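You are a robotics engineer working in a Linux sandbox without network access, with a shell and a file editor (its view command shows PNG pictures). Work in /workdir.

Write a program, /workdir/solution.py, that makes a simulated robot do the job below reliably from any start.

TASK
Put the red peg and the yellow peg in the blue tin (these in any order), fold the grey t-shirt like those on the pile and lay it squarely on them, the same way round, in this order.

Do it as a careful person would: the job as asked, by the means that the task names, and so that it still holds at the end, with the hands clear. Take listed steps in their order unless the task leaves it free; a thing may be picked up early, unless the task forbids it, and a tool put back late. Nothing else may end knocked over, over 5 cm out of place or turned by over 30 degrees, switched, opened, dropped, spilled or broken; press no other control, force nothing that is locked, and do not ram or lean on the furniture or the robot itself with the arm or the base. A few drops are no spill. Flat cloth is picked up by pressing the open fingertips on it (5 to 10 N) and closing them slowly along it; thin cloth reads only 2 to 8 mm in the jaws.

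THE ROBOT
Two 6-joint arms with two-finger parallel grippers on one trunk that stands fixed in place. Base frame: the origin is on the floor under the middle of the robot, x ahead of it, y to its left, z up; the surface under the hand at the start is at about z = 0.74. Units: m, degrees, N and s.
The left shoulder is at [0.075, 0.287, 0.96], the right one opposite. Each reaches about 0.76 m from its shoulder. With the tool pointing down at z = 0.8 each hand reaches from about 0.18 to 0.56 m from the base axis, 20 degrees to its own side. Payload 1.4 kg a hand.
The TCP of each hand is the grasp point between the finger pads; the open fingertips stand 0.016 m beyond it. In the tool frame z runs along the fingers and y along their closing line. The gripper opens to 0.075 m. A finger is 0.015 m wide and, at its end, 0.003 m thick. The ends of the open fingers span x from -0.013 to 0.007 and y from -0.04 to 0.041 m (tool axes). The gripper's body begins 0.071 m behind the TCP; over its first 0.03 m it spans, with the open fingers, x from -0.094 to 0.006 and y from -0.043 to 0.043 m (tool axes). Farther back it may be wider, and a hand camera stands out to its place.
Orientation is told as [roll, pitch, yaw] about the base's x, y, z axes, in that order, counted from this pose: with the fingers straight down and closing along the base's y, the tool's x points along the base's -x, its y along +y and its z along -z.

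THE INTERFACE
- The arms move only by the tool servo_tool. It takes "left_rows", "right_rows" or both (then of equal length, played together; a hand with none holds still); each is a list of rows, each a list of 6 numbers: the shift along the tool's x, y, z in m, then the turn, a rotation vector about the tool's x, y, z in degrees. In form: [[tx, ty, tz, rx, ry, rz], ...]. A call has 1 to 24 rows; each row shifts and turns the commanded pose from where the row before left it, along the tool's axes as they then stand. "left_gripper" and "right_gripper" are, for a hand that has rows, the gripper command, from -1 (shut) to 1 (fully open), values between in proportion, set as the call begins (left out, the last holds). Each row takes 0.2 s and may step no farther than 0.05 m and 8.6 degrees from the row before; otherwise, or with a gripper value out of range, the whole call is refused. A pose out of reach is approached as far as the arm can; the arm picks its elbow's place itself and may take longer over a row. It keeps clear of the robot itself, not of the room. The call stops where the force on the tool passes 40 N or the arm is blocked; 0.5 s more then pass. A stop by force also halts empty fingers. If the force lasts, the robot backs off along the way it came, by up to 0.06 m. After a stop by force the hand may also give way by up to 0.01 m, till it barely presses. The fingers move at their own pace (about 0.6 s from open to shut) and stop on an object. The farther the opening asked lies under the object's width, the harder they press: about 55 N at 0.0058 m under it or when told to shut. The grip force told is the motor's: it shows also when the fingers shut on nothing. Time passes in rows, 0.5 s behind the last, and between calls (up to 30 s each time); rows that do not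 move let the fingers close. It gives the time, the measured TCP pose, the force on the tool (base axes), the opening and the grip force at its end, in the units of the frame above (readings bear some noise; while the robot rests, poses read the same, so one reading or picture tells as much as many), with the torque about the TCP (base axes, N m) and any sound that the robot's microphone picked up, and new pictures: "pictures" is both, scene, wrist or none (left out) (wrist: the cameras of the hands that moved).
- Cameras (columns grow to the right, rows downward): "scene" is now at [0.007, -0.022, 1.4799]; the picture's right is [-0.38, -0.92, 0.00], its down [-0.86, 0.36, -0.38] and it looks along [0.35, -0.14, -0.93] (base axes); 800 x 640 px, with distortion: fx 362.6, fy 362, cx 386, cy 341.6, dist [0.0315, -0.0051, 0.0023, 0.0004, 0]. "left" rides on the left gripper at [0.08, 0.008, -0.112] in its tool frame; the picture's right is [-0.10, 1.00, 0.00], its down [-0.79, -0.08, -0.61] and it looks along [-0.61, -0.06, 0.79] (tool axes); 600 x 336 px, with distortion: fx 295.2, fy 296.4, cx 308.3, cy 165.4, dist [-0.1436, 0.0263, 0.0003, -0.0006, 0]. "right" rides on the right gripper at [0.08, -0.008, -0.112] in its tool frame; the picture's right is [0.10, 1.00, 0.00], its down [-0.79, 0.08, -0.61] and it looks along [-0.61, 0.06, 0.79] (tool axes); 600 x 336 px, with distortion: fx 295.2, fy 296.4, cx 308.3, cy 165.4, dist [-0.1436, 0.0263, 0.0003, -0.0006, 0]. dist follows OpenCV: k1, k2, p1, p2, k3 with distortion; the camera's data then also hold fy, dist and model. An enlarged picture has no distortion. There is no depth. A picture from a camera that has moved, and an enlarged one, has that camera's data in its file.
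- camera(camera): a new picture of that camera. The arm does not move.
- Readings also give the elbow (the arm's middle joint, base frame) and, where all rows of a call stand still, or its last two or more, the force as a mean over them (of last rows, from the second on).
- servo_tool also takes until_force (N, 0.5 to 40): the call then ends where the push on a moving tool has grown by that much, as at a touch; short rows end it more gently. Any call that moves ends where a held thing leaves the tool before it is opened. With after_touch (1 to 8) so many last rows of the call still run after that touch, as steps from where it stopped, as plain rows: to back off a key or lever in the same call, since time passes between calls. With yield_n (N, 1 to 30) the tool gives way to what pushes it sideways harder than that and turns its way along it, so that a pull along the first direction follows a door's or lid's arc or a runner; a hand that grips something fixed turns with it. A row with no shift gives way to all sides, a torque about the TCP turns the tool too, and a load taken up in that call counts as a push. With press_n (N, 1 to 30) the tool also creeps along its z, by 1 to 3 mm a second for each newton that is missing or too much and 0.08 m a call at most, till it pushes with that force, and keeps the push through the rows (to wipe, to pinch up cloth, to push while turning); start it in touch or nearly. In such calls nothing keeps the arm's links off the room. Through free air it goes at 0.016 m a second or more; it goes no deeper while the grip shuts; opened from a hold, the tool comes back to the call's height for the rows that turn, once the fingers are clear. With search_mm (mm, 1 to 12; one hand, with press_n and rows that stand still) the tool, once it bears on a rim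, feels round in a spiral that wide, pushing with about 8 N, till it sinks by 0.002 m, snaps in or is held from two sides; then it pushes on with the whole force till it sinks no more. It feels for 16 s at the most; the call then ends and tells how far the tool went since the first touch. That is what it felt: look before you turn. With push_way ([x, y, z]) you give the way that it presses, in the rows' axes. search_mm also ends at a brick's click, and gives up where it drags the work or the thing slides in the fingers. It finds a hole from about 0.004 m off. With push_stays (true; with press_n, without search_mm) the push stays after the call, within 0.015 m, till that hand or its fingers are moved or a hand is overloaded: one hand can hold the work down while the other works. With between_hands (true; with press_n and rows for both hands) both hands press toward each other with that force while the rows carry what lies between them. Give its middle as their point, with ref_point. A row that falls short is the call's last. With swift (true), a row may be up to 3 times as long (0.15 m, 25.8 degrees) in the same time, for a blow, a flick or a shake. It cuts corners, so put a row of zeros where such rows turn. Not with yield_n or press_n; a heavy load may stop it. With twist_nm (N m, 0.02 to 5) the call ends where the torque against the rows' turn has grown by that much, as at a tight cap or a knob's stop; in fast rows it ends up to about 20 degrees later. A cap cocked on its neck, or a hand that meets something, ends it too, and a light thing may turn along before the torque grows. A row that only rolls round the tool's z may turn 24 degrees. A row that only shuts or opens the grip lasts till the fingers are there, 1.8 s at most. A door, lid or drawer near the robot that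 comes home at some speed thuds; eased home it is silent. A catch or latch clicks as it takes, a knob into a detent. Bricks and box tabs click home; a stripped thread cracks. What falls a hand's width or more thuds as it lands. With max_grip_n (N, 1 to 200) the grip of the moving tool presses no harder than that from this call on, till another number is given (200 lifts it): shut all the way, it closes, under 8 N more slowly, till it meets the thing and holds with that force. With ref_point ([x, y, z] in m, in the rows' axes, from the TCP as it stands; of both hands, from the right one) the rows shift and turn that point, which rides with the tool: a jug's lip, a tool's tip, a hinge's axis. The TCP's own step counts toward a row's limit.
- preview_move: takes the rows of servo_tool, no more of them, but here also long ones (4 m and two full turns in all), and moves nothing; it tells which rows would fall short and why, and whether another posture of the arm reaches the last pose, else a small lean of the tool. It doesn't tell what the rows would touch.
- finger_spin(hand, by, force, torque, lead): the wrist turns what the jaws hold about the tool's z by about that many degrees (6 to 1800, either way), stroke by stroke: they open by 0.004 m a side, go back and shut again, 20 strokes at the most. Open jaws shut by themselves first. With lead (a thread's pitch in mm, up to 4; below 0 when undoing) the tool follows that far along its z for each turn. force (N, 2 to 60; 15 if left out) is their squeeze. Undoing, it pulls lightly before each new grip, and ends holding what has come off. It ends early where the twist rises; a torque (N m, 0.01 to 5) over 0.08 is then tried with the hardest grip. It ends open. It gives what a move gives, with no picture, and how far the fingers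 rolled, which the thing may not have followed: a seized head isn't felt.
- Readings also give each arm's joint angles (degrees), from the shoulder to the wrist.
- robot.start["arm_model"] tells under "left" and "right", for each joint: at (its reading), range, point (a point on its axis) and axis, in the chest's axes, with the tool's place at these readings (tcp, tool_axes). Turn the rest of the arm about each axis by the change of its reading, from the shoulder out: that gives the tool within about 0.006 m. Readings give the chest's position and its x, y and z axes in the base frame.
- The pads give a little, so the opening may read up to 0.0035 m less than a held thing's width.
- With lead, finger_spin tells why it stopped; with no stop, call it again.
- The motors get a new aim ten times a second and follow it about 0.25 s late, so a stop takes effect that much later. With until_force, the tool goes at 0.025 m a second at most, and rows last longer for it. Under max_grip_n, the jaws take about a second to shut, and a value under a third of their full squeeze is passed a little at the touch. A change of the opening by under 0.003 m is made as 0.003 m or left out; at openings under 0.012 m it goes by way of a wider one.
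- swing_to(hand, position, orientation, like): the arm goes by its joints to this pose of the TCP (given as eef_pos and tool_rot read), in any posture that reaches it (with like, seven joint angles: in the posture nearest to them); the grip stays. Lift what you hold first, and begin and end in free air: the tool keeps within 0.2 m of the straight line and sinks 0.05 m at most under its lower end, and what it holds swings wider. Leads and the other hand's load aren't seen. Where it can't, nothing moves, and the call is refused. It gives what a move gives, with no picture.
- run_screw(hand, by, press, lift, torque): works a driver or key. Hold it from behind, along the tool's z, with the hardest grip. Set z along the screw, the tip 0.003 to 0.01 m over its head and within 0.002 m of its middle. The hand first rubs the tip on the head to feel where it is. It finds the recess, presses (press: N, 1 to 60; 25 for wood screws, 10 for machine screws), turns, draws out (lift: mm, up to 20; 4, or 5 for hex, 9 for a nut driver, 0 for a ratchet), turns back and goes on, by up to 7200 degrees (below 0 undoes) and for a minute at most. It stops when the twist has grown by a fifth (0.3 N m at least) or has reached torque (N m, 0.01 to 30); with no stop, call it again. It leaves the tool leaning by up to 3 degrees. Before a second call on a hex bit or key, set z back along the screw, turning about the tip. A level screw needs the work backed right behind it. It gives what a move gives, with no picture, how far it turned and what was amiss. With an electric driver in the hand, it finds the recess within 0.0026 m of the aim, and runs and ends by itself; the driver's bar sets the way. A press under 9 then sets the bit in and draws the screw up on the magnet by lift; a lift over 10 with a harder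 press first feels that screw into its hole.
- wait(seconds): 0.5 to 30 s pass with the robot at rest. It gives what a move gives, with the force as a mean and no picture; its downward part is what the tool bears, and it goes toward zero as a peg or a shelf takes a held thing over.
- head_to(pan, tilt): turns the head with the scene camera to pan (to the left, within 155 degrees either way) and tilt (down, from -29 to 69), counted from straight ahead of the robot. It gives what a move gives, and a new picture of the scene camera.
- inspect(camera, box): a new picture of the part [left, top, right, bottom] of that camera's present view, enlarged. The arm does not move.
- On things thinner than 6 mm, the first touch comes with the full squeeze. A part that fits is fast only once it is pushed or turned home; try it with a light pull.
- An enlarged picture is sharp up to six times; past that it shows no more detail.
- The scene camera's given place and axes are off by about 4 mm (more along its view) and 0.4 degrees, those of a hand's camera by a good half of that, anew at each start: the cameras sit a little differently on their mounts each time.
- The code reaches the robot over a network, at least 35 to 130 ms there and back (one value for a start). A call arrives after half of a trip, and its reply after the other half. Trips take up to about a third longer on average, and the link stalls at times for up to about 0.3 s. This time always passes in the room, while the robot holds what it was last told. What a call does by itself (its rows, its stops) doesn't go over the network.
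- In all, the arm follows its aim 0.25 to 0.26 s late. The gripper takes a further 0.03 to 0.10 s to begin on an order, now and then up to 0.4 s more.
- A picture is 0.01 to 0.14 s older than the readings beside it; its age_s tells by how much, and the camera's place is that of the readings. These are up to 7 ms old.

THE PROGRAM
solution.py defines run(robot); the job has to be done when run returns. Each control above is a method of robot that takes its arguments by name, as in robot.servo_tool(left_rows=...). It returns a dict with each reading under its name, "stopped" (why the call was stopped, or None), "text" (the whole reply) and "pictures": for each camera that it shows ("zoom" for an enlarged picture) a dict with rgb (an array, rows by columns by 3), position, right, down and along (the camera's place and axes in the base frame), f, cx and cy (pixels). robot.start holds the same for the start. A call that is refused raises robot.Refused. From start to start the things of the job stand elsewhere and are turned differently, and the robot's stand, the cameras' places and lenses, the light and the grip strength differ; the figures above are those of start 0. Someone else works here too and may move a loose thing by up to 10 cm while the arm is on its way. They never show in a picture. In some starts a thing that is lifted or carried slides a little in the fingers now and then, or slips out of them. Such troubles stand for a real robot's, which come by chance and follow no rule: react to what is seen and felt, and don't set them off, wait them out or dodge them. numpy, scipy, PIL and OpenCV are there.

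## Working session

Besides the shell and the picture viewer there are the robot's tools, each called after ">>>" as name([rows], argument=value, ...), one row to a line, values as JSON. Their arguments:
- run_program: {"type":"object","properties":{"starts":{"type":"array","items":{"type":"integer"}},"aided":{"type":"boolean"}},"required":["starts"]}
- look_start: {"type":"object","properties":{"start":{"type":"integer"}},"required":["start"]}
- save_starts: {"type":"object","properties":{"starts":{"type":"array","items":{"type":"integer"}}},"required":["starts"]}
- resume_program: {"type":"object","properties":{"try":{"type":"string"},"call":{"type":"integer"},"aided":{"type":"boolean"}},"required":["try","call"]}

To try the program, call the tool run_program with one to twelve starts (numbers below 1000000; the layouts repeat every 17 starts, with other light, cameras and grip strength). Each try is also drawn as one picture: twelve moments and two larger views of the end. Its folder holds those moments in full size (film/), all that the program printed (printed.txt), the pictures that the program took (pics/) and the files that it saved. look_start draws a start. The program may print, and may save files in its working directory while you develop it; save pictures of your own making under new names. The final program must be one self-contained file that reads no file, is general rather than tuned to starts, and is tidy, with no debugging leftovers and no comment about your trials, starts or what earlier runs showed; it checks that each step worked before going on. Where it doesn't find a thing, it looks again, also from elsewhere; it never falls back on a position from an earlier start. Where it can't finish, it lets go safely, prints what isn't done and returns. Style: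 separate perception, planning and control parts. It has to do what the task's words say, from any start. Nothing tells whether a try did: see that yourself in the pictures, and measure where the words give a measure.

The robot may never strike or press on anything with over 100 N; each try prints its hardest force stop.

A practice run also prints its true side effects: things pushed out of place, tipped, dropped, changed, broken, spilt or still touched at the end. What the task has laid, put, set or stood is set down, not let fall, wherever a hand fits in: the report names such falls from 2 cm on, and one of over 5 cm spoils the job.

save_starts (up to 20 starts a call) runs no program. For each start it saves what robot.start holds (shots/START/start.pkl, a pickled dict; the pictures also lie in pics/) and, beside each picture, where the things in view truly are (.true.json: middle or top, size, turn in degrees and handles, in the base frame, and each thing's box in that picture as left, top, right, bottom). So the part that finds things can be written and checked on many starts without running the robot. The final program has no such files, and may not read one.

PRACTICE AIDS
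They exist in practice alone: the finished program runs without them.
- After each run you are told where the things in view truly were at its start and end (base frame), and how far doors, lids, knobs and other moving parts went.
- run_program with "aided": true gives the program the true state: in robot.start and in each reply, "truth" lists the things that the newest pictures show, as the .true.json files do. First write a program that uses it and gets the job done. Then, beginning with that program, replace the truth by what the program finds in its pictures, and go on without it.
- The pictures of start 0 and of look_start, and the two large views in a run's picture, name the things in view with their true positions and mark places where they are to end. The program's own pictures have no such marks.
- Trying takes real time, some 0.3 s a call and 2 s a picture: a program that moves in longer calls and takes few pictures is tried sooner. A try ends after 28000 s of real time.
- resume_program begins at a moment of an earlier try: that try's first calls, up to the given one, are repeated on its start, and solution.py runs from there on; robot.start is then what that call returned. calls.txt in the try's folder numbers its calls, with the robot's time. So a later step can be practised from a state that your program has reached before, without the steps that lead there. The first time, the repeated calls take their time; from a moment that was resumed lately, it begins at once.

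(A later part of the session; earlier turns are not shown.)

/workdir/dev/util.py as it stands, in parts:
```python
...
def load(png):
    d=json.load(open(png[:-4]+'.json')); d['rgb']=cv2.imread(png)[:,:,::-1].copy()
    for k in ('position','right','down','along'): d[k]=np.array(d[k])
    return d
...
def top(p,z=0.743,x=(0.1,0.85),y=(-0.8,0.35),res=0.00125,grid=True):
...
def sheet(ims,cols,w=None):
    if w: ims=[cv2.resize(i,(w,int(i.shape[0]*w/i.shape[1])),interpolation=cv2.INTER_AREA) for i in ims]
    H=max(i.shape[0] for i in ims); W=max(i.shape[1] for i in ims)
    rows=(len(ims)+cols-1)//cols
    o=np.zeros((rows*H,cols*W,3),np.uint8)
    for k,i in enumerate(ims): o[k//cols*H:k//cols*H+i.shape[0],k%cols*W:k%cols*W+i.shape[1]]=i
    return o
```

>>> run_program(starts=[0,1,2,3,4,5,7,8,9,11,12,14], aided=true)

```text
start 0: the program ran to its end; ended at 352 s after 183 calls; force stops 0; side effects: none; picture: runs/034_start0/film.png
truly, at the start (base frame, m): red peg middle [0.343, 0.074, 0.748], turned -112.0 degrees; peg tin top [0.628, 0.171, 0.744], turned -102.0 degrees; yellow peg middle [0.43, 0.079, 0.748], turned -90.0 degrees; grey t-shirt middle [0.444, -0.18, 0.742], its own corners (two of the hem, then the upper outer ends) [[0.184, -0.362, 0.742], [0.184, 0.002, 0.743], [0.571, 0.095, 0.743], [0.571, -0.455, 0.743]], the middle of its top edge [0.668, -0.18, 0.742], 100% lying open; hessian middle [0.332, 0.334, 0.759], its own corners [[0.314, 0.443, 0.743], [0.346, 0.346, 0.743], [0.417, 0.236, 0.743], [0.229, 0.319, 0.743]], 35% lying open; folded grey t-shirt middle [0.317, -0.538, 0.771], turned -91.0 degrees
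truly, at the end (base frame, m): red peg middle [0.63, 0.193, 0.752], turned -9.0 degrees; peg tin top [0.628, 0.171, 0.744], turned -102.0 degrees; yellow peg middle [0.628, 0.163, 0.752], turned -15.0 degrees; grey t-shirt middle [0.332, -0.526, 0.788], its own corners (two of the hem, then the upper outer ends) [[0.413, -0.452, 0.784], [0.428, -0.56, 0.788], [0.356, -0.518, 0.788], [0.384, -0.469, 0.795]], the middle of its top edge [0.441, -0.542, 0.764], 28% lying open; hessian middle [0.332, 0.334, 0.759], its own corners [[0.314, 0.443, 0.743], [0.346, 0.346, 0.743], [0.417, 0.236, 0.743], [0.229, 0.319, 0.743]], 35% lying open; folded grey t-shirt middle [0.301, -0.56, 0.771], turned -88.0 degrees; folded grey t-shirt middle [0.322, -0.552, 0.75], turned -93.0 degrees; short fence middle [0.53, 0.37, 0.758], turned -90.0 degrees; long fence middle [0.495, 0.635, 0.759], turned -90.0 degrees; short fence middle [0.58, 0.37, 0.758], turned -90.0 degrees; long fence middle [0.545, 0.635, 0.758], turned -90.0 degrees

start 1: the program ran to its end; ended at 366 s after 198 calls; force stops 0; side effects: none; picture: runs/034_start1/film.png
truly, at the start (base frame, m): red peg middle [0.329, 0.105, 0.748], turned 145.0 degrees; peg tin top [0.618, 0.217, 0.744], turned -102.0 degrees; yellow peg middle [0.476, 0.113, 0.748], turned -65.0 degrees; grey t-shirt middle [0.494, -0.13, 0.742], its own corners (two of the hem, then the upper outer ends) [[0.234, -0.312, 0.742], [0.234, 0.052, 0.743], [0.621, 0.145, 0.743], [0.621, -0.405, 0.743]], the middle of its top edge [0.718, -0.13, 0.742], 100% lying open; hessian middle [0.382, 0.384, 0.759], its own corners [[0.364, 0.493, 0.743], [0.396, 0.396, 0.743], [0.467, 0.286, 0.743], [0.279, 0.369,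 0.743]], 35% lying open; long fence middle [0.545, 0.685, 0.759], turned -90.0 degrees; short fence middle [0.58, 0.42, 0.758], turned -90.0 degrees; long fence middle [0.595, 0.685, 0.758], turned -90.0 degrees; short fence middle [0.63, 0.42, 0.758], turned -90.0 degrees
truly, at the end (base frame, m): red peg middle [0.615, 0.238, 0.752], turned 172.0 degrees; peg tin top [0.617, 0.222, 0.744], turned -103.0 degrees; yellow peg middle [0.602, 0.207, 0.752], turned -14.0 degrees; grey t-shirt middle [0.383, -0.48, 0.786], its own corners (two of the hem, then the upper outer ends) [[0.449, -0.421, 0.79], [0.484, -0.51, 0.79], [0.401, -0.467, 0.792], [0.434, -0.496, 0.786]], the middle of its top edge [0.499, -0.45, 0.769], 29% lying open; hessian middle [0.382, 0.384, 0.759], its own corners [[0.364, 0.493, 0.743], [0.396, 0.396, 0.743], [0.467, 0.286, 0.743], [0.279, 0.369, 0.743]], 35% lying open; folded grey t-shirt middle [0.384, -0.519, 0.771], turned -77.0 degrees; folded grey t-shirt middle [0.401, -0.507, 0.75], turned -82.0 degrees; short fence middle [0.58, 0.42, 0.758], turned -90.0 degrees
yellow peg: the left hand did not get where it was sent

start 2: the program ran to its end; ended at 355 s after 192 calls; force stops 0; side effects: none; picture: runs/034_start2/film.png
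truly, at the start (base frame, m): red peg middle [0.373, 0.106, 0.748], turned -114.0 degrees; peg tin top [0.744, 0.129, 0.744], turned -102.0 degrees; yellow peg middle [0.466, 0.129, 0.748], turned -73.0 degrees; grey t-shirt middle [0.494, -0.13, 0.742], its own corners (two of the hem, then the upper outer ends) [[0.234, -0.312, 0.742], [0.234, 0.052, 0.743], [0.621, 0.145, 0.743], [0.621, -0.405, 0.743]], the middle of its top edge [0.718, -0.13, 0.742], 100% lying open; hessian middle [0.382, 0.384, 0.759], its own corners [[0.364, 0.493, 0.743], [0.396, 0.396, 0.743], [0.467, 0.286, 0.743], [0.279, 0.369, 0.743]], 35% lying open; folded grey t-shirt middle [0.404, -0.501, 0.771], turned -93.0 degrees
truly, at the end (base frame, m): red peg middle [0.753, 0.149, 0.752], turned -11.0 degrees; peg tin top [0.744, 0.129, 0.744], turned -102.0 degrees; yellow peg middle [0.751, 0.122, 0.752], turned -11.0 degrees; grey t-shirt middle [0.408, -0.469, 0.783], its own corners (two of the hem, then the upper outer ends) [[0.509, -0.378, 0.743], [0.523, -0.525, 0.787], [0.406, -0.478, 0.796], [0.403, -0.349, 0.741]], the middle of its top edge [0.517, -0.494, 0.784], 29% lying open; hessian middle [0.382, 0.384, 0.759], its own corners [[0.364, 0.493, 0.743], [0.396, 0.396, 0.743], [0.467, 0.286, 0.743], [0.279, 0.369, 0.743]], 35% lying open; folded grey t-shirt middle [0.389, -0.516, 0.771], turned -91.0 degrees; folded grey t-shirt middle [0.41, -0.515, 0.75], turned -95.0 degrees; short fence middle [0.58, 0.42, 0.758], turned -90.0 degrees

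start 3: the program ran to its end; ended at 358 s after 192 calls; force stops 0; side effects: none; picture: runs/034_start3/film.png
truly, at the start (base frame, m): red peg middle [0.313, 0.151, 0.748], turned -85.0 degrees; peg tin top [0.655, 0.287, 0.744], turned -95.0 degrees; yellow peg middle [0.406, 0.149, 0.748], turned -92.0 degrees; grey t-shirt middle [0.444, -0.08, 0.742], its own corners (two of the hem, then the upper outer ends) [[0.184, -0.262, 0.742], [0.184, 0.102, 0.743], [0.571, 0.195, 0.743], [0.571, -0.355, 0.743]], the middle of its top edge [0.668, -0.08, 0.742], 100% lying open; hessian middle [0.332, 0.434, 0.759], its own corners [[0.314, 0.543, 0.743], [0.346, 0.446, 0.743], [0.417, 0.336, 0.743], [0.229, 0.419, 0.743]], 35% lying open; short fence middle [0.53, 0.47, 0.758], turned -90.0 degrees; blue tin middle [0.655, 0.287, 0.757], turned -95.0 degrees; short fence middle [0.58, 0.47, 0.758], turned -90.0 degrees
truly, at the end (base frame, m): red peg middle [0.66, 0.307, 0.752], turned 1.0 degrees; peg tin top [0.661, 0.286, 0.744], turned -93.0 degrees; yellow peg middle [0.673, 0.28, 0.752], turned 1.0 degrees; grey t-shirt middle [0.351, -0.453, 0.792], its own corners (two of the hem, then the upper outer ends) [[0.453, -0.423, 0.796], [0.468, -0.502, 0.791], [0.384, -0.463, 0.786], [0.374, -0.363, 0.793]], the middle of its top edge [0.458, -0.479, 0.788], 29% lying open; hessian middle [0.332, 0.434, 0.759], its own corners [[0.314, 0.543, 0.743], [0.346, 0.446, 0.743], [0.417, 0.336, 0.743], [0.229, 0.419, 0.743]], 35% lying open; folded grey t-shirt middle [0.34, -0.455, 0.771], turned -88.0 degrees; folded grey t-shirt middle [0.349, -0.461, 0.75], turned -91.0 degrees; short fence middle [0.53, 0.47, 0.758], turned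 -90.0 degrees; short fence middle [0.58, 0.47, 0.758], turned -90.0 degrees

start 4: the program ran to its end; ended at 355 s after 185 calls; force stops 0; side effects: none; picture: runs/034_start4/film.png
truly, at the start (base frame, m): red peg middle [0.332, 0.068, 0.748], turned -30.0 degrees; peg tin top [0.622, 0.171, 0.744], turned -95.0 degrees; yellow peg middle [0.44, 0.09, 0.748], turned -89.0 degrees; grey t-shirt middle [0.444, -0.18, 0.742], its own corners (two of the hem, then the upper outer ends) [[0.184, -0.362, 0.742], [0.184, 0.002, 0.743], [0.571, 0.095, 0.743], [0.571, -0.455, 0.743]], the middle of its top edge [0.668, -0.18, 0.742], 100% lying open; hessian middle [0.332, 0.334, 0.759], its own corners [[0.314, 0.443, 0.743], [0.346, 0.346, 0.743], [0.417, 0.236, 0.743], [0.229, 0.319, 0.743]], 35% lying open; blue tin middle [0.622, 0.171, 0.757], turned -95.0 degrees; short fence middle [0.53, 0.37, 0.758], turned -90.0 degrees; short fence middle [0.58, 0.37, 0.758], turned -90.0 degrees
truly, at the end (base frame, m): red peg middle [0.625, 0.184, 0.752], turned -6.0 degrees; peg tin top [0.622, 0.171, 0.744], turned -95.0 degrees; yellow peg middle [0.627, 0.155, 0.752], turned -5.0 degrees; grey t-shirt middle [0.407, -0.573, 0.792], its own corners (two of the hem, then the upper outer ends) [[0.485, -0.519, 0.79], [0.493, -0.616, 0.789], [0.452, -0.544, 0.793], [0.432, -0.572, 0.792]], the middle of its top edge [0.515, -0.592, 0.754], 29% lying open; hessian middle [0.332, 0.334, 0.759], its own corners [[0.314, 0.443, 0.743], [0.346, 0.346, 0.743], [0.417, 0.236, 0.743], [0.229, 0.319, 0.743]], 35% lying open; short fence middle [0.53, 0.37, 0.758], turned -90.0 degrees; folded grey t-shirt middle [0.383, -0.571, 0.771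], turned -89.0 degrees; folded grey t-shirt middle [0.393, -0.578, 0.75], turned -92.0 degrees; long fence middle [0.495, 0.635, 0.759], turned -90.0 degrees; short fence middle [0.58, 0.37, 0.758], turned -90.0 degrees; long fence middle [0.545, 0.635, 0.758], turned -90.0 degrees

start 5: the program ran to its end; ended at 304 s after 170 calls; force stops 0; side effects: none; picture: runs/034_start5/film.png
truly, at the start (base frame, m): red peg middle [0.237, 0.036, 0.748], turned -25.0 degrees; peg tin top [0.586, 0.18, 0.744], turned -97.0 degrees; yellow peg middle [0.376, 0.063, 0.748], turned -90.0 degrees; grey t-shirt middle [0.444, -0.18, 0.742], its own corners (two of the hem, then the upper outer ends) [[0.184, -0.362, 0.742], [0.184, 0.002, 0.743], [0.571, 0.095, 0.743], [0.571, -0.455, 0.743]], the middle of its top edge [0.668, -0.18, 0.742], 100% lying open; hessian middle [0.332, 0.334, 0.759], its own corners [[0.314, 0.443, 0.743], [0.346, 0.346, 0.743], [0.417, 0.236, 0.743], [0.229, 0.319, 0.743]], 35% lying open; blue tin middle [0.586, 0.18, 0.757], turned -97.0 degrees; short fence middle [0.53, 0.37, 0.758], turned -90.0 degrees; short fence middle [0.58, 0.37, 0.758], turned -90.0 degrees; folded grey t-shirt middle [0.39, -0.578, 0.771], turned -89.0 degrees
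truly, at the end (base frame, m): red peg middle [0.588, 0.198, 0.752], turned -18.0 degrees; peg tin top [0.58, 0.181, 0.744], turned -97.0 degrees; yellow peg middle [0.58, 0.169, 0.752], turned -9.0 degrees; grey t-shirt middle [0.465, -0.068, 0.751], its own corners (two of the hem, then the upper outer ends) [[0.562, -0.047, 0.754], [0.553, -0.138, 0.749], [0.505, -0.061, 0.747], [0.499, -0.024, 0.749]], the middle of its top edge [0.587, -0.089, 0.742], 30% lying open; hessian middle [0.332, 0.334, 0.759], its own corners [[0.314, 0.443, 0.743], [0.346, 0.346, 0.743], [0.417, 0.236, 0.743], [0.229, 0.319, 0.743]], 35% lying open; folded grey t-shirt middle [0.39, -0.578, 0.771], turned -89.0 degrees; short fence middle [0.53, 0.37, 0.758], turned -90.0 degrees; folded grey t-shirt middle [0.4, -0.586, 0.75], turned -92.0 degrees; long fence middle [0.495, 0.635, 0.759], turned -90.0 degrees; short fence middle [0.58, 0.37, 0.758], turned -90.0 degrees
SETBACK bring it beside the pile the folded shirt was not found

start 7: the program ran to its end; ended at 344 s after 187 calls; force stops 0; side effects: none; picture: runs/034_start7/film.png
truly, at the start (base frame, m): red peg middle [0.335, 0.014, 0.748], turned -121.0 degrees; peg tin top [0.688, 0.079, 0.744], turned -115.0 degrees; yellow peg middle [0.402, 0.022, 0.748], turned -86.0 degrees; grey t-shirt middle [0.444, -0.23, 0.742], its own corners (two of the hem, then the upper outer ends) [[0.184, -0.412, 0.742], [0.184, -0.048, 0.743], [0.571, 0.045, 0.743], [0.571, -0.505, 0.743]], the middle of its top edge [0.668, -0.23, 0.742], 100% lying open; long fence middle [0.495, 0.585, 0.759], turned -90.0 degrees; hessian middle [0.332, 0.284, 0.759], its own corners [[0.314, 0.393, 0.743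], [0.346, 0.296, 0.743], [0.417, 0.186, 0.743], [0.229, 0.269, 0.743]], 35% lying open; long fence middle [0.545, 0.585, 0.758], turned -90.0 degrees; short fence middle [0.53, 0.32, 0.758], turned -90.0 degrees; short fence middle [0.58, 0.32, 0.758], turned -90.0 degrees; casting frame leaflet middle [0.734, 0.505, 0.873], turned -90.0 degrees; folded grey t-shirt middle [0.359, -0.607, 0.771], turned -99.0 degrees; folded grey t-shirt middle [0.367, -0.623, 0.75], turned -101.0 degrees
truly, at the end (base frame, m): red peg middle [0.69, 0.096, 0.752], turned -35.0 degrees; peg tin top [0.687, 0.079, 0.744], turned -116.0 degrees; yellow peg middle [0.678, 0.068, 0.752], turned -30.0 degrees; grey t-shirt middle [0.372, -0.587, 0.791], its own corners (two of the hem, then the upper outer ends) [[0.457, -0.494, 0.771], [0.474, -0.606, 0.785], [0.357, -0.683, 0.782], [0.419, -0.528, 0.8]], the middle of its top edge [0.484, -0.622, 0.779], 28% lying open; hessian middle [0.332, 0.284, 0.759], its own corners [[0.314, 0.393, 0.743], [0.346, 0.296, 0.743], [0.417, 0.186, 0.743], [0.229, 0.269, 0.743]], 35% lying open; folded grey t-shirt middle [0.341, -0.618, 0.771], turned -97.0 degrees; folded grey t-shirt middle [0.366, -0.624, 0.75], turned -101.0 degrees; short fence middle [0.53, 0.32, 0.758], turned -90.0 degrees; long fence middle [0.495, 0.585, 0.759], turned -90.0 degrees; long fence middle [0.545, 0.585, 0.758], turned -90.0 degrees; short fence middle [0.58, 0.32, 0.758], turned -90.0 degrees

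start 8: the program ran to its end; ended at 319 s after 176 calls; force stops 0; side effects: red peg was let fall 4 cm into its place; picture: runs/034_start8/film.png
truly, at the start (base frame, m): red peg middle [0.429, 0.123, 0.748], turned -99.0 degrees; peg tin top [0.797, 0.155, 0.744], turned -57.0 degrees; yellow peg middle [0.501, 0.135, 0.748], turned -89.0 degrees; grey t-shirt middle [0.544, -0.13, 0.742], its own corners (two of the hem, then the upper outer ends) [[0.284, -0.312, 0.742], [0.284, 0.052, 0.743], [0.671, 0.145, 0.743], [0.671, -0.405, 0.743]], the middle of its top edge [0.768, -0.13, 0.742], 100% lying open; hessian middle [0.432, 0.384, 0.759], its own corners [[0.414, 0.493, 0.743], [0.446, 0.396, 0.743], [0.517, 0.286, 0.743], [0.329, 0.369, 0.743]], 35% lying open
truly, at the end (base frame, m): red peg middle [0.776, 0.151, 0.752], turned -3.0 degrees; peg tin top [0.797, 0.155, 0.744], turned -57.0 degrees; yellow peg middle [0.774, 0.148, 0.768], turned -19.0 degrees; grey t-shirt middle [0.459, -0.055, 0.751], its own corners (two of the hem, then the upper outer ends) [[0.576, -0.029, 0.752], [0.542, -0.152, 0.755], [0.496, -0.097, 0.745], [0.472, 0.065, 0.747]], the middle of its top edge [0.575, -0.078, 0.748], 31% lying open; hessian middle [0.432, 0.384, 0.759], its own corners [[0.414, 0.493, 0.743], [0.446, 0.396, 0.743], [0.517, 0.286, 0.743], [0.329, 0.369, 0.743]], 35% lying open; folded grey t-shirt middle [0.411, -0.484, 0.771], turned -96.0 degrees; folded grey t-shirt middle [0.419, -0.498, 0.75], turned -98.0 degrees
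SETBACK bring it beside the pile the folded shirt was not found

start 9: the program ran to its end; ended at 336 s after 193 calls; force stops 0; side effects: none; picture: runs/034_start9/film.png
truly, at the start (base frame, m): red peg middle [0.312, 0.053, 0.748], turned -75.0 degrees; peg tin top [0.662, 0.122, 0.744], turned -90.0 degrees; yellow peg middle [0.45, 0.089, 0.748], turned -84.0 degrees; grey t-shirt middle [0.444, -0.18, 0.742], its own corners (two of the hem, then the upper outer ends) [[0.184, -0.362, 0.742], [0.184, 0.002, 0.743], [0.571, 0.095, 0.743], [0.571, -0.455, 0.743]], the middle of its top edge [0.668, -0.18, 0.742], 100% lying open; hessian middle [0.332, 0.334, 0.759], its own corners [[0.314, 0.443, 0.743], [0.346, 0.346, 0.743], [0.417, 0.236, 0.743], [0.229, 0.319, 0.743]], 35% lying open; long fence middle [0.495, 0.635, 0.759], turned -90.0 degrees; short fence middle [0.53, 0.37, 0.758], turned -90.0 degrees; long fence middle [0.545, 0.635, 0.758], turned -90.0 degrees; short fence middle [0.58, 0.37, 0.758], turned -90.0 degrees; casting frame leaflet middle [0.734, 0.555, 0.873], turned -90.0 degrees; folded grey t-shirt middle [0.304, -0.494, 0.771], turned -85.0 degrees; folded grey t-shirt middle [0.317, -0.498, 0.75], turned -88.0 degrees
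truly, at the end (base frame, m): red peg middle [0.662, 0.141, 0.752], turned -1.0 degrees; peg tin top [0.662, 0.122, 0.744], turned -90.0 degrees; yellow peg middle [0.663, 0.113, 0.752], turned 0.0 degrees; grey t-shirt middle [0.299, -0.499, 0.793], its own corners (two of the hem, then the upper outer ends) [[0.384, -0.501, 0.79], [0.408, -0.523, 0.791], [0.325, -0.471, 0.795], [0.322, -0.459, 0.793]], the middle of its top edge [0.42, -0.511, 0.786], 27% lying open; hessian middle [0.332, 0.334, 0.759], its own corners [[0.314, 0.443, 0.743], [0.346, 0.346, 0.743], [0.417, 0.236, 0.743], [0.229, 0.319, 0.743]], 35% lying open; folded grey t-shirt middle [0.304, -0.494, 0.771], turned -85.0 degrees; folded grey t-shirt middle [0.317, -0.498, 0.75], turned -88.0 degrees; short fence middle [0.53, 0.37, 0.758], turned -90.0 degrees; long fence middle [0.495, 0.635, 0.759], turned -90.0 degrees; short fence middle [0.58, 0.37, 0.758], turned -90.0 degrees; long fence middle [0.545, 0.635, 0.758], turned -90.0 degrees

start 11: the program ran to its end; ended at 75 s after 49 calls; force stops 0; side effects: none; picture: runs/034_start11/film.png
truly, at the start (base frame, m): red peg middle [0.355, 0.135, 0.748], turned -117.0 degrees; peg tin top [0.729, 0.19, 0.744], turned -74.0 degrees; yellow peg middle [0.467, 0.122, 0.748], turned -110.0 degrees; grey t-shirt middle [0.494, -0.13, 0.742], its own corners (two of the hem, then the upper outer ends) [[0.234, -0.312, 0.742], [0.234, 0.052, 0.743], [0.621, 0.145, 0.743], [0.621, -0.405, 0.743]], the middle of its top edge [0.718, -0.13, 0.742], 100% lying open; hessian middle [0.382, 0.384, 0.759], its own corners [[0.364, 0.493, 0.743], [0.396, 0.396, 0.743], [0.467, 0.286, 0.743], [0.279, 0.369, 0.743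]], 35% lying open; short fence middle [0.58, 0.42, 0.758], turned -90.0 degrees; blue tin middle [0.729, 0.19, 0.757], turned -74.0 degrees; short fence middle [0.63, 0.42, 0.758], turned -90.0 degrees
truly, at the end (base frame, m): red peg middle [0.732, 0.216, 0.752], turned 13.0 degrees; peg tin top [0.729, 0.19, 0.744], turned -74.0 degrees; yellow peg middle [0.746, 0.185, 0.767], turned 12.0 degrees; grey t-shirt middle [0.494, -0.13, 0.742], its own corners (two of the hem, then the upper outer ends) [[0.234, -0.312, 0.742], [0.234, 0.052, 0.743], [0.621, 0.145, 0.743], [0.621, -0.405, 0.743]], the middle of its top edge [0.718, -0.13, 0.742], 100% lying open; hessian middle [0.382, 0.384, 0.759], its own corners [[0.364, 0.493, 0.743], [0.396, 0.396, 0.743], [0.467, 0.286, 0.743], [0.279, 0.369, 0.743]], 35% lying open; folded grey t-shirt middle [0.38, -0.502, 0.771], turned -96.0 degrees; folded grey t-shirt middle [0.389, -0.516, 0.75], turned -99.0 degrees; short fence middle [0.58, 0.42, 0.758], turned -90.0 degrees
SETBACK put the yellow peg in the tin the blue tin was not found
END 'NoneType' object has no attribute 'origin'

start 12: the program ran to its end; ended at 361 s after 201 calls; force stops 0; side effects: none; picture: runs/034_start12/film.png
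truly, at the start (base frame, m): red peg middle [0.316, 0.176, 0.748], turned -164.0 degrees; peg tin top [0.668, 0.206, 0.744], turned -114.0 degrees; yellow peg middle [0.539, 0.223, 0.748], turned -51.0 degrees; grey t-shirt middle [0.444, -0.13, 0.742], its own corners (two of the hem, then the upper outer ends) [[0.184, -0.312, 0.742], [0.184, 0.052, 0.743], [0.571, 0.145, 0.743], [0.571, -0.405, 0.743]], the middle of its top edge [0.668, -0.13, 0.742], 100% lying open; hessian middle [0.332, 0.384, 0.759], its own corners [[0.314, 0.493, 0.743], [0.346, 0.396, 0.743], [0.417, 0.286, 0.743], [0.229, 0.369, 0.743]], 35% lying open; long fence middle [0.495, 0.685, 0.759], turned -90.0 degrees; long fence middle [0.545, 0.685, 0.758], turned -90.0 degrees; short fence middle [0.53, 0.42, 0.758], turned -90.0 degrees; short fence middle [0.58, 0.42, 0.758], turned -90.0 degrees
truly, at the end (base frame, m): red peg middle [0.673, 0.21, 0.752], turned 165.0 degrees; peg tin top [0.668, 0.206, 0.744], turned -114.0 degrees; yellow peg middle [0.663, 0.188, 0.752], turned -15.0 degrees; grey t-shirt middle [0.336, -0.479, 0.795], its own corners (two of the hem, then the upper outer ends) [[0.355, -0.388, 0.784], [0.393, -0.451, 0.793], [0.383, -0.405, 0.798], [0.408, -0.468, 0.791]], the middle of its top edge [0.345, -0.503, 0.809], 24% lying open; hessian middle [0.332, 0.384, 0.759], its own corners [[0.314, 0.493, 0.743], [0.346, 0.396, 0.743], [0.417, 0.286, 0.743], [0.229, 0.369, 0.743]], 35% lying open; folded grey t-shirt middle [0.341, -0.513, 0.771], turned -79.0 degrees; folded grey t-shirt middle [0.355, -0.512, 0.75], turned -82.0 degrees; short fence middle [0.53, 0.42, 0.758], turned -90.0 degrees; short fence middle [0.58, 0.42, 0.758], turned -90.0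 degrees; long fence middle [0.495, 0.685, 0.759], turned -90.0 degrees

start 14: the program ran to its end; ended at 350 s after 181 calls; force stops 0; side effects: none; picture: runs/034_start14/film.png
truly, at the start (base frame, m): red peg middle [0.333, 0.051, 0.748], turned -91.0 degrees; peg tin top [0.627, 0.185, 0.744], turned -80.0 degrees; yellow peg middle [0.411, 0.062, 0.748], turned -59.0 degrees; grey t-shirt middle [0.444, -0.18, 0.742], its own corners (two of the hem, then the upper outer ends) [[0.184, -0.362, 0.742], [0.184, 0.002, 0.743], [0.571, 0.095, 0.743], [0.571, -0.455, 0.743]], the middle of its top edge [0.668, -0.18, 0.742], 100% lying open; hessian middle [0.332, 0.334, 0.759], its own corners [[0.314, 0.443, 0.743], [0.346, 0.346, 0.743], [0.417, 0.236, 0.743], [0.229, 0.319, 0.743]], 35% lying open; blue tin middle [0.627, 0.185, 0.757], turned -80.0 degrees; folded grey t-shirt middle [0.33, -0.564, 0.771], turned -76.0 degrees; short fence middle [0.53, 0.37, 0.758], turned -90.0 degrees; folded grey t-shirt middle [0.344, -0.562, 0.75], turned -78.0 degrees; short fence middle [0.58, 0.37, 0.758], turned -90.0 degrees
truly, at the end (base frame, m): red peg middle [0.621, 0.201, 0.752], turned 10.0 degrees; peg tin top [0.627, 0.185, 0.744], turned -80.0 degrees; yellow peg middle [0.637, 0.173, 0.752], turned 13.0 degrees; grey t-shirt middle [0.334, -0.553, 0.792], its own corners (two of the hem, then the upper outer ends) [[0.401, -0.477, 0.795], [0.45, -0.577, 0.79], [0.385, -0.569, 0.788], [0.34, -0.521, 0.786]], the middle of its top edge [0.449, -0.533, 0.786], 29% lying open; hessian middle [0.332, 0.334, 0.759], its own corners [[0.314, 0.443, 0.743], [0.346, 0.346, 0.743], [0.417, 0.236, 0.743], [0.229, 0.319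, 0.743]], 35% lying open; folded grey t-shirt middle [0.329, -0.567, 0.771], turned -75.0 degrees; folded grey t-shirt middle [0.343, -0.563, 0.75], turned -78.0 degrees; short fence middle [0.53, 0.37, 0.758], turned -90.0 degrees; long fence middle [0.495, 0.635, 0.759], turned -90.0 degrees; short fence middle [0.58, 0.37, 0.758], turned -90.0 degrees; long fence middle [0.545, 0.635, 0.758], turned -90.0 degrees
```

```bash
cd /workdir && python dev/widths.py '034_start*'; python dev/stages.py '034_start*' 0.19 0.00115 5:0 7:0 end:0 6
```

```text
  0 off [-3.  1.]  0.3 left [ 89.  97. 101. 106. 106.] strip [217. 227. 221. 220. 218.] mid [ 1. -1. -0.  0. -1.] 5:220x223 6:215x218 7:216x231
  1 off [  2. -14.]  1.5 left [102. 114. 119. 122. 120.] strip [211. 229. 226. 223. 217.] mid [-0. -1.  1. -0. -3.] 5:252x222 6:241x227 7:238x231
  2 off [  9. -31.]  4.9 left [ 85.  93. 104. 109. 109.] strip [196. 208. 222. 224. 225.] mid [ 9.  2.  0. -1. -3.] 5:241x230 6:236x224 7:232x234
  3 off [-10.   1.]  0.0 left [ 90.  98. 106. 108. 111.] strip [202. 221. 222. 216. 215.] mid [ 5. -0.  2. -1. -3.] 5:245x219 6:238x221 7:236x227
  4 off [-5.  2.] -0.1 left [101. 102. 104. 107. 107.] strip [216. 223. 219. 217. 213.] mid [ 0. -1.  2. -1. -4.] 5:212x218 6:207x211 7:209x224
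  5 off [-6. -8.]  0.0 left [ 93. 100. 108. 115. 119.] strip [217. 228. 222. 223. 222.] mid [ 4. -2.  1. -0. -1.] 5:230x223 6:235x226
  7 off [-6.  9.] -0.3 left [ 77.  88.  95. 101. 105.] strip [162. 190. 205. 214. 222.] mid [16.  8.  0. -4. -7.] 5:225x210 6:217x209 7:225x211
  8 off [  5. -16.]  1.8 left [100. 111. 115. 118. 118.] strip [229. 232. 228. 222. 218.] mid [ 6. -0. -1.  0. -0.] 5:232x230 6:229x232
  9 off [-9.  3.]  0.6 left [112. 112. 107. 109. 110.] strip [181. 189. 200. 205. 200.] mid [-0.  4.  0. -1. -1.] 5:245x198 6:238x197 7:236x200
 11
 12 off [-26.  37.] -2.9 left [ 76.  82.  91. 101. 107.] strip [172. 192. 205. 213. 217.] mid [10.  3.  0. -3. -6.] 5:198x205 6:214x199 7:214x205
 14 off [-5.  0.]  0.3 left [ 94. 102. 106. 112. 111.] strip [224. 238. 224. 216. 209.] mid [-1. -5. -1. -0. -5.] 5:239x226 6:235x230 7:236x232
```

View /workdir/tmp/a.png

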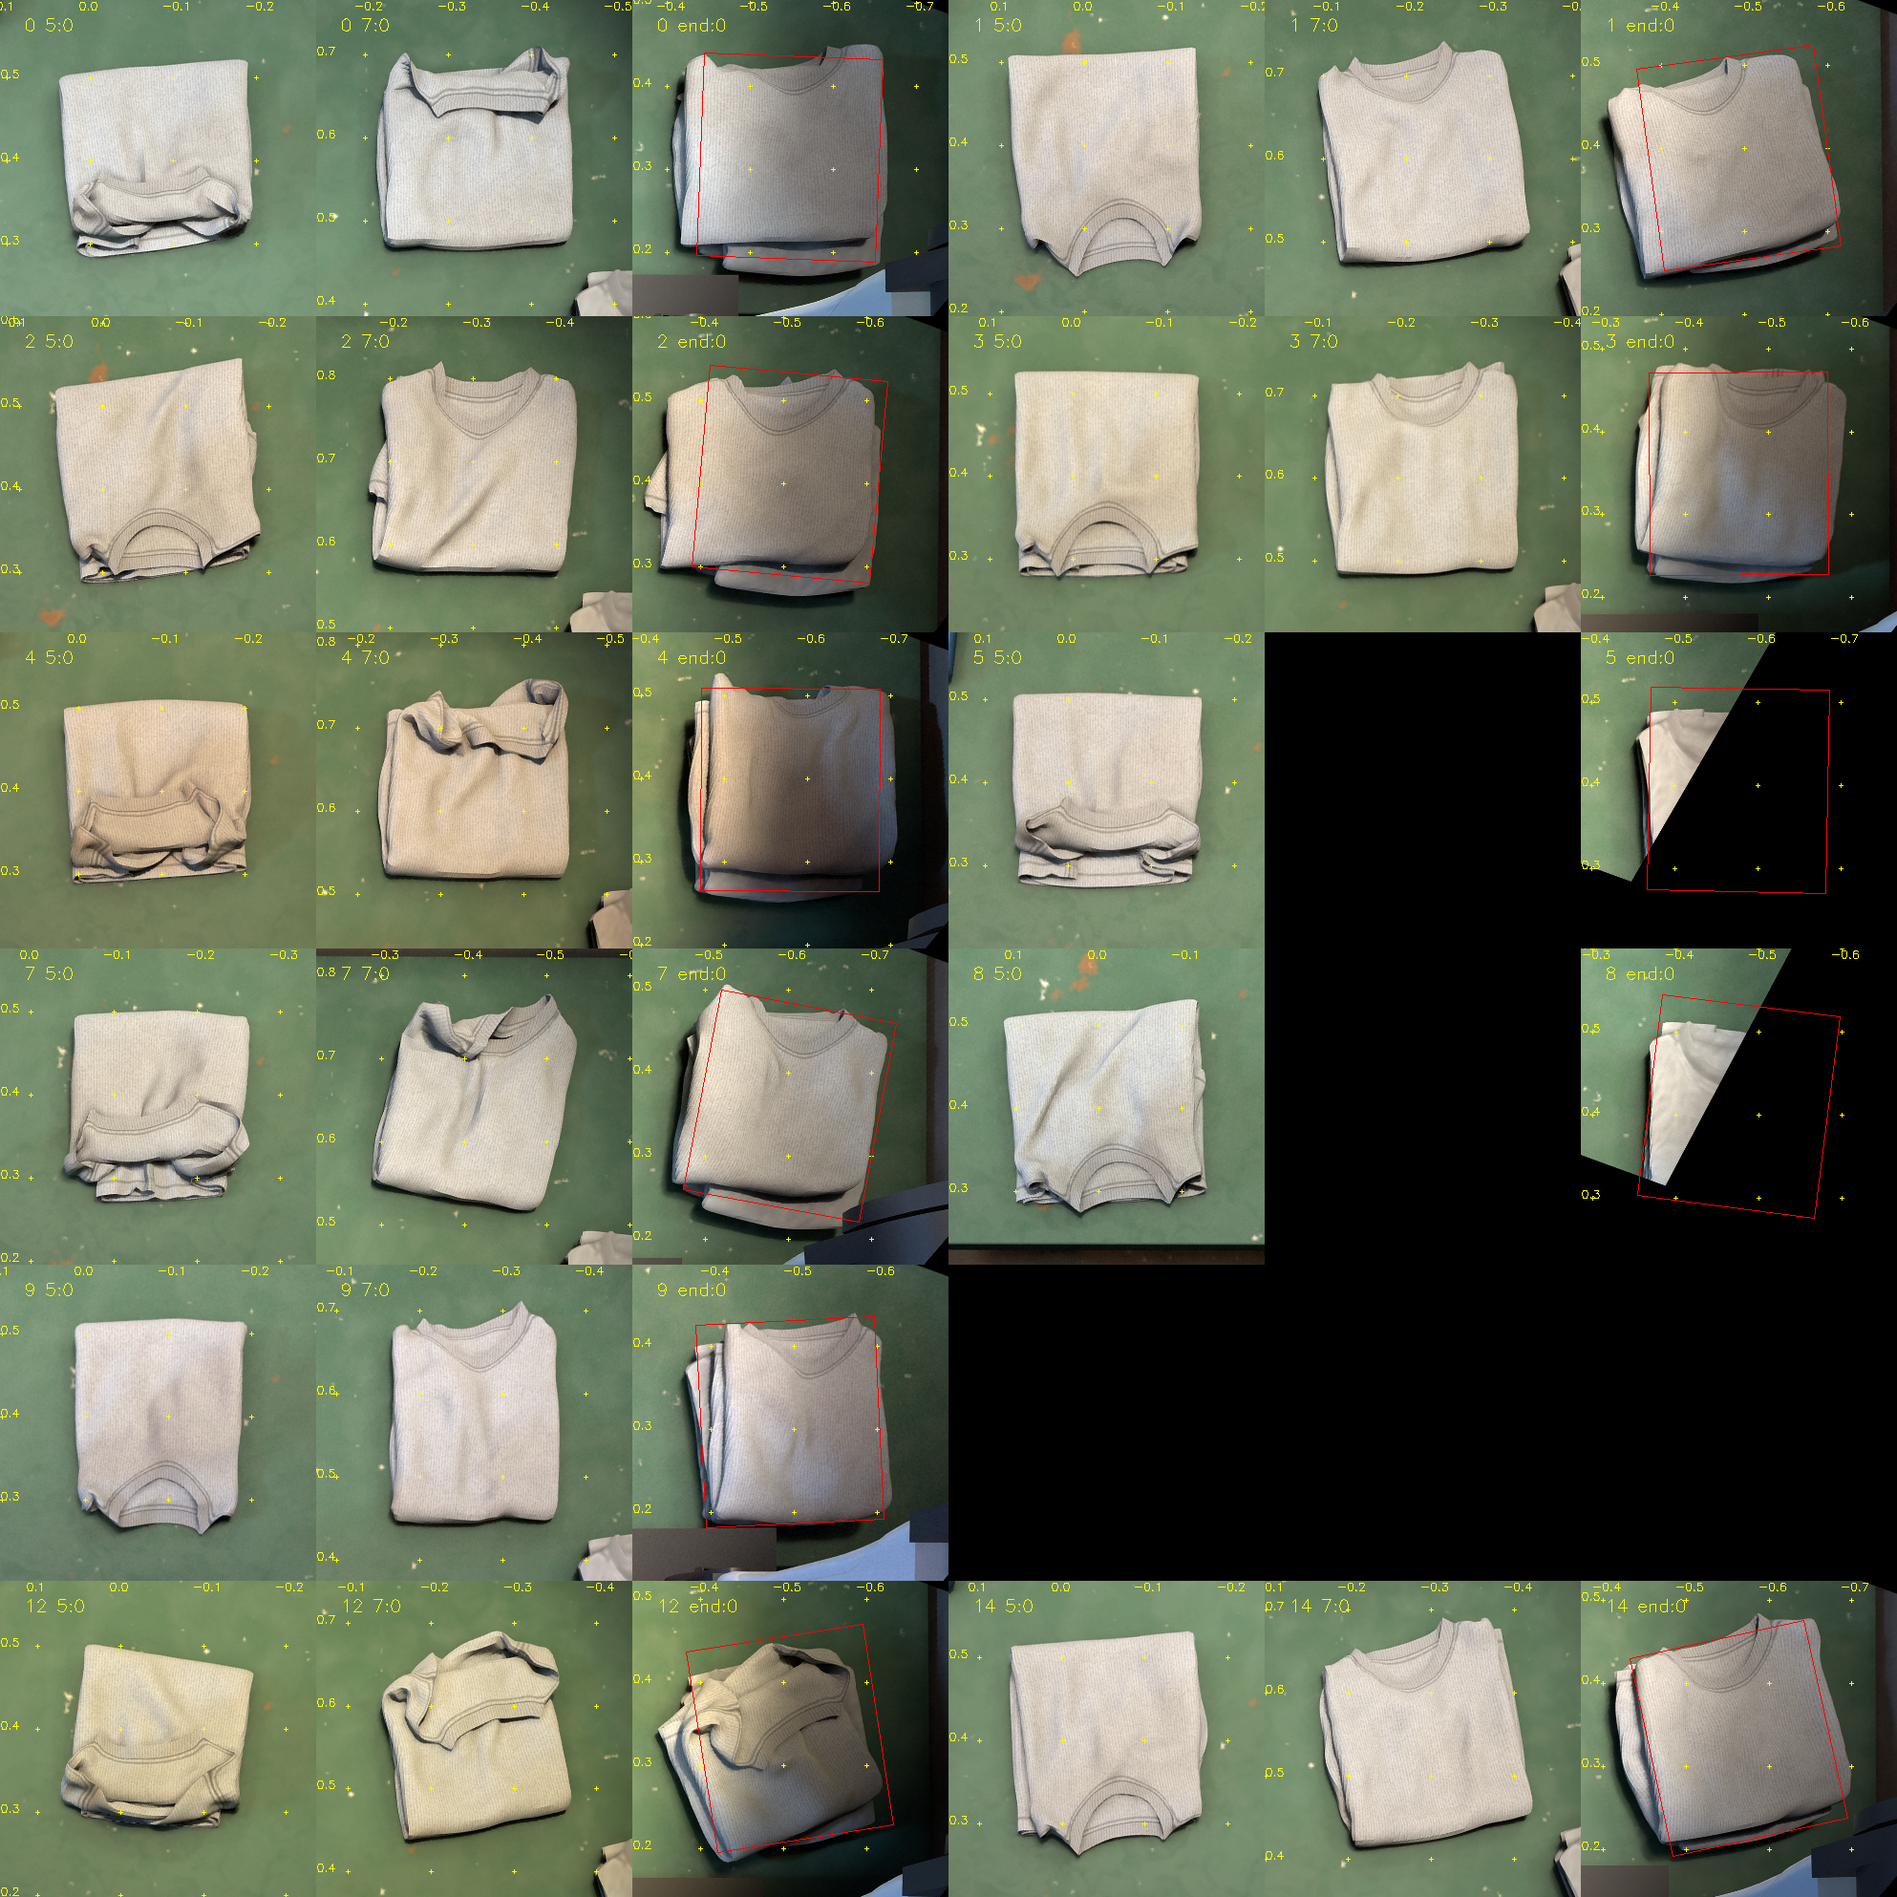

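```bash
cd /workdir; for s in 0 1 2 7 3 9; do echo "--- $s"; sed -n '/== 7/,/== end/p' runs/034_start$s/log.txt | grep -v "^      [dT]" | tail -7 | head -5 | cut -c1-130; done; for s in 5 8; do echo "--- $s"; sed -n '/== 6/,/== end/p' runs/034_start$s/log.txt | grep -v "^      [T]" | cut -c1-170 | head -24; done; echo; grep -v "^      [dT]" runs/034_start11/log.txt | tail -13 | cut -c1-150
```

```text
--- 0
176  338.9 servo r1 [ 0.498 -0.424  0.743] [-42.  10.  10.] F[-3.  1.  9.] w5.0 g55 
177  344.5 servo r24 [ 0.256 -0.6    0.806] [-46.  23.   6.] F[-2.  2.  0.] w4.8 g55 
178  345.5 servo r2 [ 0.236 -0.622  0.807] [-47.  25.   6.] F[-1.  3.  0.] w4.8 g55 
179  346.3 servo r1 [ 0.239 -0.621  0.801] [-46.  24.   7.] F[-0.  2.  1.] w4.8 g55 
180  347.3 servo r1 [ 0.24  -0.623  0.802] [-46.  25.   7.] F[-1.  3.  1.] w27.8 g0 
--- 1
191  347.9 servo r1 [ 0.527 -0.331  0.745] [-39.  10.  10.] F[-1.  2.  8.] w7.2 g18 
192  353.4 servo r24 [ 0.334 -0.567  0.81 ] [-36.  23.   5.] F[ 0.  2. -1.] w7.2 g16 
193  354.4 servo r2 [ 0.317 -0.592  0.813] [-36.  24.   5.] F[-0.  1. -0.] w7.2 g16 
194  355.4 servo r1 [ 0.321 -0.591  0.8  ] [-36.  24.   7.] F[-2.  2.  1.] w7.2 g17 
195  361.0 servo r1 [ 0.322 -0.592  0.8  ] [-36.  25.   7.] F[-1.  1.  1.] w28.1 g0 
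--- 2
185  342.1 servo r1 [ 0.595 -0.394  0.749] [-48.  11.  10.] F[-2.  2.  8.] w5.9 g18 
186  347.7 servo r24 [ 0.342 -0.562  0.805] [-51.  23.   6.] F[ 2. -1. -2.] w4.9 g52 
187  348.6 servo r2 [ 0.321 -0.582  0.807] [-52.  24.   6.] F[ 2. -2. -2.] w4.9 g52 
188  349.4 servo r1 [ 0.324 -0.582  0.806] [-50.  25.   7.] F[-1.  3.  1.] w4.9 g52 
189  350.3 servo r1 [ 0.326 -0.584  0.806] [-50.  25.   7.] F[-1.  2.  0.] w28.0 g0 
--- 7
180  331.6 servo r1 [ 0.547 -0.478  0.748] [-59.  10.  10.] F[-4.  2.  7.] w6.5 g30 
181  337.2 servo r24 [ 0.297 -0.646  0.806] [-61.  23.   6.] F[ 2. -2. -1.] w6.3 g30 
182  338.2 servo r2 [ 0.27  -0.658  0.808] [-62.  24.   6.] F[ 1. -2. -0.] w6.3 g30 
183  339.0 servo r1 [ 0.274 -0.658  0.806] [-61.  25.   7.] F[ 1. -1.  0.] w6.3 g30 
184  340.0 servo r1 [ 0.276 -0.66   0.806] [-61.  26.   7.] F[-0. -0.  0.] w28.3 g0 
--- 3
185  341.1 servo r1 [ 0.51  -0.32   0.745] [-44.  10.   9.] F[ 1.  1. 10.] w5.5 g52 
186  346.7 servo r24 [ 0.277 -0.519  0.807] [-48.  23.   5.] F[ 2. -1. -1.] w5.2 g52 
187  347.6 servo r2 [ 0.255 -0.538  0.808] [-48.  24.   5.] F[ 2. -1. -1.] w5.2 g52 
188  348.4 servo r1 [ 0.259 -0.539  0.801] [-48.  25.   7.] F[1. 0. 1.] w5.2 g52 
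189  354.0 servo r1 [ 0.262 -0.54   0.801] [-48.  26.   7.] F[0. 1. 1.] w28.3 g0 
--- 9
186  323.4 servo r1 [ 0.457 -0.342  0.74 ] [-49.  10.   9.] F[-2.  1.  8.] w4.8 g59 
187  329.1 servo r24 [ 0.235 -0.544  0.805] [-51.  23.   6.] F[ 1. -0. -1.] w4.3 g59 
188  330.1 servo r2 [ 0.212 -0.563  0.807] [-51.  25.   6.] F[1. 1. 0.] w4.3 g59 
189  330.8 servo r1 [ 0.214 -0.56   0.797] [-50.  24.   7.] F[-0.  0.  1.] w4.3 g59 
190  331.8 servo r1 [ 0.216 -0.562  0.798] [-50.  25.   7.] F[-0.  2.  0.] w28.3 g0 
--- 5
== 6 bring it beside the pile; after call 154; tin=Box([0.5824 0.1855],-6.0,[0.104 0.094]) shirt=Frame([ 0.2139 -0.0483],0.0) bundle=Box([ 0.4402 -0.0589],347.7,[0.2352 0
155    0.0 inspe pic:zoom 
   > find_pile: (Box([ 0.3936 -0.5776],-1.1,[0.244 0.215]), Outline(area 0.0470))
156    0.0 inspe pic:zoom 
   > find_bundle: (Box([ 0.4402 -0.059 ],347.7,[0.2352 0.2255]), Outline(area 0.0530))
157  282.8 servo r24 [ 0.444 -0.062  0.855] [-17.  27.   0.] F[-2. -2. -1.] w75.0 g0 
158  283.8 servo r2 [ 0.44  -0.065  0.787] [-16.  27.  -1.] F[1. 0. 0.] w75.0 g0 
      d r[-0. -6.  2.]
159  285.1 servo r4 [ 0.444 -0.057  0.756] [-17.  29.   1.] F[0. 0. 2.] w75.0 g0 P 
      d r[ 4.  2. -8.]
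160  286.1 servo r2 [ 0.445 -0.056  0.754] [-17.  29.   1.] F[-3. -2.  5.] w75.0 g0 P 
161  291.4 servo r24 [ 0.655 -0.3    0.746] [-9. 31.  0.] F[-1. -1.  1.] w75.0 g0 P 
162  293.0 servo r5 [ 0.676 -0.368  0.746] [-7. 32.  0.] F[-4.  0.  1.] w75.0 g0 P 
      d r[ 12.  -4. -13.]
163  294.4 servo r4 [ 0.677 -0.369  0.807] [-7. 33.  0.] F[ 0. -0. -1.] w75.0 g0 
      d r[ 1. -1. -7.]
164  299.5 servo r23 [ 0.067 -0.577  0.972] [-87.  10.  -1.] F[-0.  0. -0.] w75.0 g0 
      d r[-3. -7.  7.]
165    0.0 inspe pic:zoom 
   > find_bundle: None
166    0.0 camer pic:scene 
   > find_bundle: None
167  301.0 head_ pic:scene 
   > find_bundle: None
--- 8
== 6 bring it beside the pile; after call 159; tin=Box([0.7965 0.1597],31.7,[0.104 0.094]) shirt=Frame([ 0.2595 -0.051 ],1.8) bundle=Box([ 0.446  -0.0534],342.4,[0.2292 0
160    0.0 inspe pic:zoom 
   > find_pile: (Box([ 0.4103 -0.4759],-7.3,[0.244 0.215]), Outline(area 0.0446))
161    0.0 inspe pic:zoom 
   > find_bundle: (Box([ 0.4459 -0.0533],342.4,[0.2291 0.2319]), Outline(area 0.0533))
162  297.2 servo r24 [ 0.448 -0.059  0.855] [-9. 35.  0.] F[-1. -1. -0.] w75.0 g0 
163  298.1 servo r2 [ 0.443 -0.063  0.787] [-9. 34. -1.] F[-0.  1.  1.] w75.0 g0 
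      d r[-3. -9.  3.]
164  299.7 servo r5 [ 0.452 -0.052  0.751] [-9. 37.  1.] F[-1. -1.  3.] w75.0 g0 P 
      d r[  6.   2. -13.]
165  300.6 servo r2 [ 0.452 -0.051  0.749] [-9. 37.  1.] F[-2. -1.  5.] w75.0 g0 P 
166  306.0 servo r24 [ 0.707 -0.263  0.746] [-1. 39.  1.] F[-5. -0.  3.] w75.0 g0 P 
167  306.9 servo r2 [ 0.721 -0.288  0.745] [-0. 40.  2.] F[-4.  1.  2.] w75.0 g0 P 
      d r[ 15.   2. -10.]
168  308.3 servo r4 [ 0.713 -0.289  0.802] [ 0. 41.  1.] F[ 6. -0. -0.] w75.0 g0 
      d r[ -8.  -0. -11.]
169  313.7 servo r24 [ 0.127 -0.575  0.946] [-77.  15.   1.] F[-0. -1. -1.] w75.0 g0 
170  314.8 servo r3 [ 0.072 -0.573  0.961] [-88.  11.   1.] F[ 0.  2. -1.] w75.0 g0 
      d r[ 2. -3. -4.]
171    0.0 inspe pic:zoom 
   > find_bundle: None
172    0.0 camer pic:scene 
   > find_bundle: None
173  316.3 head_ pic:scene 

 39   61.0 servo l5 [0.735 0.183 0.806] [20. 55. -2.] F[-4.  1.  1.] w12.6 g50 
 40   62.4 servo l4 [0.726 0.186 0.762] [16. 52.  2.] F[-1. -0.  1.] w12.6 g50 
 41   63.2 servo l1 [0.733 0.184 0.764] [17. 54.  1.] F[-5.  1.  2.] w12.6 g50 
 42   64.2 servo l1 [0.735 0.184 0.763] [17. 54.  0.] F[ 2. -1.  0.] w24.6 g0 
 43   65.2 servo l2 [0.733 0.178 0.81 ] [17. 55. -1.] F[ 5. -2. -0.] w24.6 g0 
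 44   68.0 servo l11 [0.614 0.16  0.878] [15. 46.  1.] F[ 3. -1. -1.] w24.6 g0 
 45   72.1 servo l18 [0.247 0.42  0.986] [21. 10.  1.] F[ 1.  1. -0.] w24.6 g0 
 46    0.0 inspe pic:zoom 
 47    0.0 camer pic:scene 
 48   73.8 head_ pic:scene 
 49   75.4 head_ pic:scene 
SETBACK the blue tin was not found
== end; after call 49; tin=Box([0.7353 0.1945],15.2,[0.104 0.094]) shirt=None bundle=None pile=None
```

```bash
cd /workdir && sed -n '/== 1/,/== 2/p' runs/034_start1/log.txt | grep -v "^      [T]" | cut -c1-230 | sed -n 14,30p; ls runs/034_start11/pics | grep png | tail -6; ls runs/034_start5/pics | grep png | tail -6
```

```text
      d l[ 0. -1. -3.]
 34   46.3 servo l1 [0.485 0.1   0.747] [-67.  18.   0.] F[-1.  0.  1.] w16.3 g50 
 35   48.2 servo l12 [0.515 0.139 0.818] [-51.  18.   0.] F[-1. -0. -0.] w0.0 g39 stopped in row 6 (left hand): the held thing left the tool; the commanded pose is now the measured one
      d l[-45. -99.   2.]
 36   49.2 servo l1 [0.515 0.139 0.818] [-50.  18.  -0.] F[-1. -0.  0.] w39.9 g0 r1 [ 0.07  -0.569  0.965] [-88.   9.  -0.] F[-1.  0. -0.] w39.9 g0 
 37   50.7 servo l4 [0.519 0.138 0.883] [-50.  19.   0.] F[-0.  0. -1.] w39.9 g0 r4 [ 0.07  -0.573  1.031] [-89.  16.  -0.] F[ 1. -0. -1.] w39.9 g0 
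      d l[ 4. -1. -4.] r[-0. -4. -2.]
 38   54.9 servo l18 [0.25  0.423 0.993] [19. 10.  0.] F[0. 0. 1.] w39.9 g0 r18 [ 0.069 -0.563  0.967] [-88.   9.  -0.] F[1. 0. 0.] w39.9 g0 
      d l[0. 3. 8.] r[-1.  7.  2.]
 39    0.0 inspe pic:zoom 
 40    0.0 inspe pic:zoom 
 41    0.0 inspe pic:zoom 
 42   59.6 servo l18 [0.494 0.098 0.794] [-64.  17.  -1.] F[-0. -0.  1.] w39.9 g0 
      d l[-2.  4.  1.]
 43    0.0 camer pic:left 
 44   60.9 servo l3 [0.512 0.07  0.769] [-74.  19.   1.] F[-4.  2.  1.] w39.9 g0 
      d l[ 5. -1. -1.]
036_left.png
046_left.png
056_zoom.png
057_scene.png
058_scene.png
059_scene.png
198_zoom.png
199_scene.png
200_scene.png
201_scene.png
202_scene.png
203_zoom.png
```

```bash
cd /workdir && python - <<'E'
import sys; sys.path.insert(0,'dev')
from util import *
a=cv2.imread('runs/034_start11/pics/056_zoom.png'); h,w=a.shape[:2]; a=a[h//4:3*h//4,w//4:3*w//4]
ims=[a]
for s in (5,8):
    f=sorted(glob.glob(f'runs/034_start{s}/pics/*scene.png'))[-4]
    ims.append(top(load(f),0.748,(0.25,0.8),(-0.45,0.15),res=0.0012))
cv2.imwrite('tmp/a.png',sheet(ims,3,500))
E
```

```text
(no output)
```

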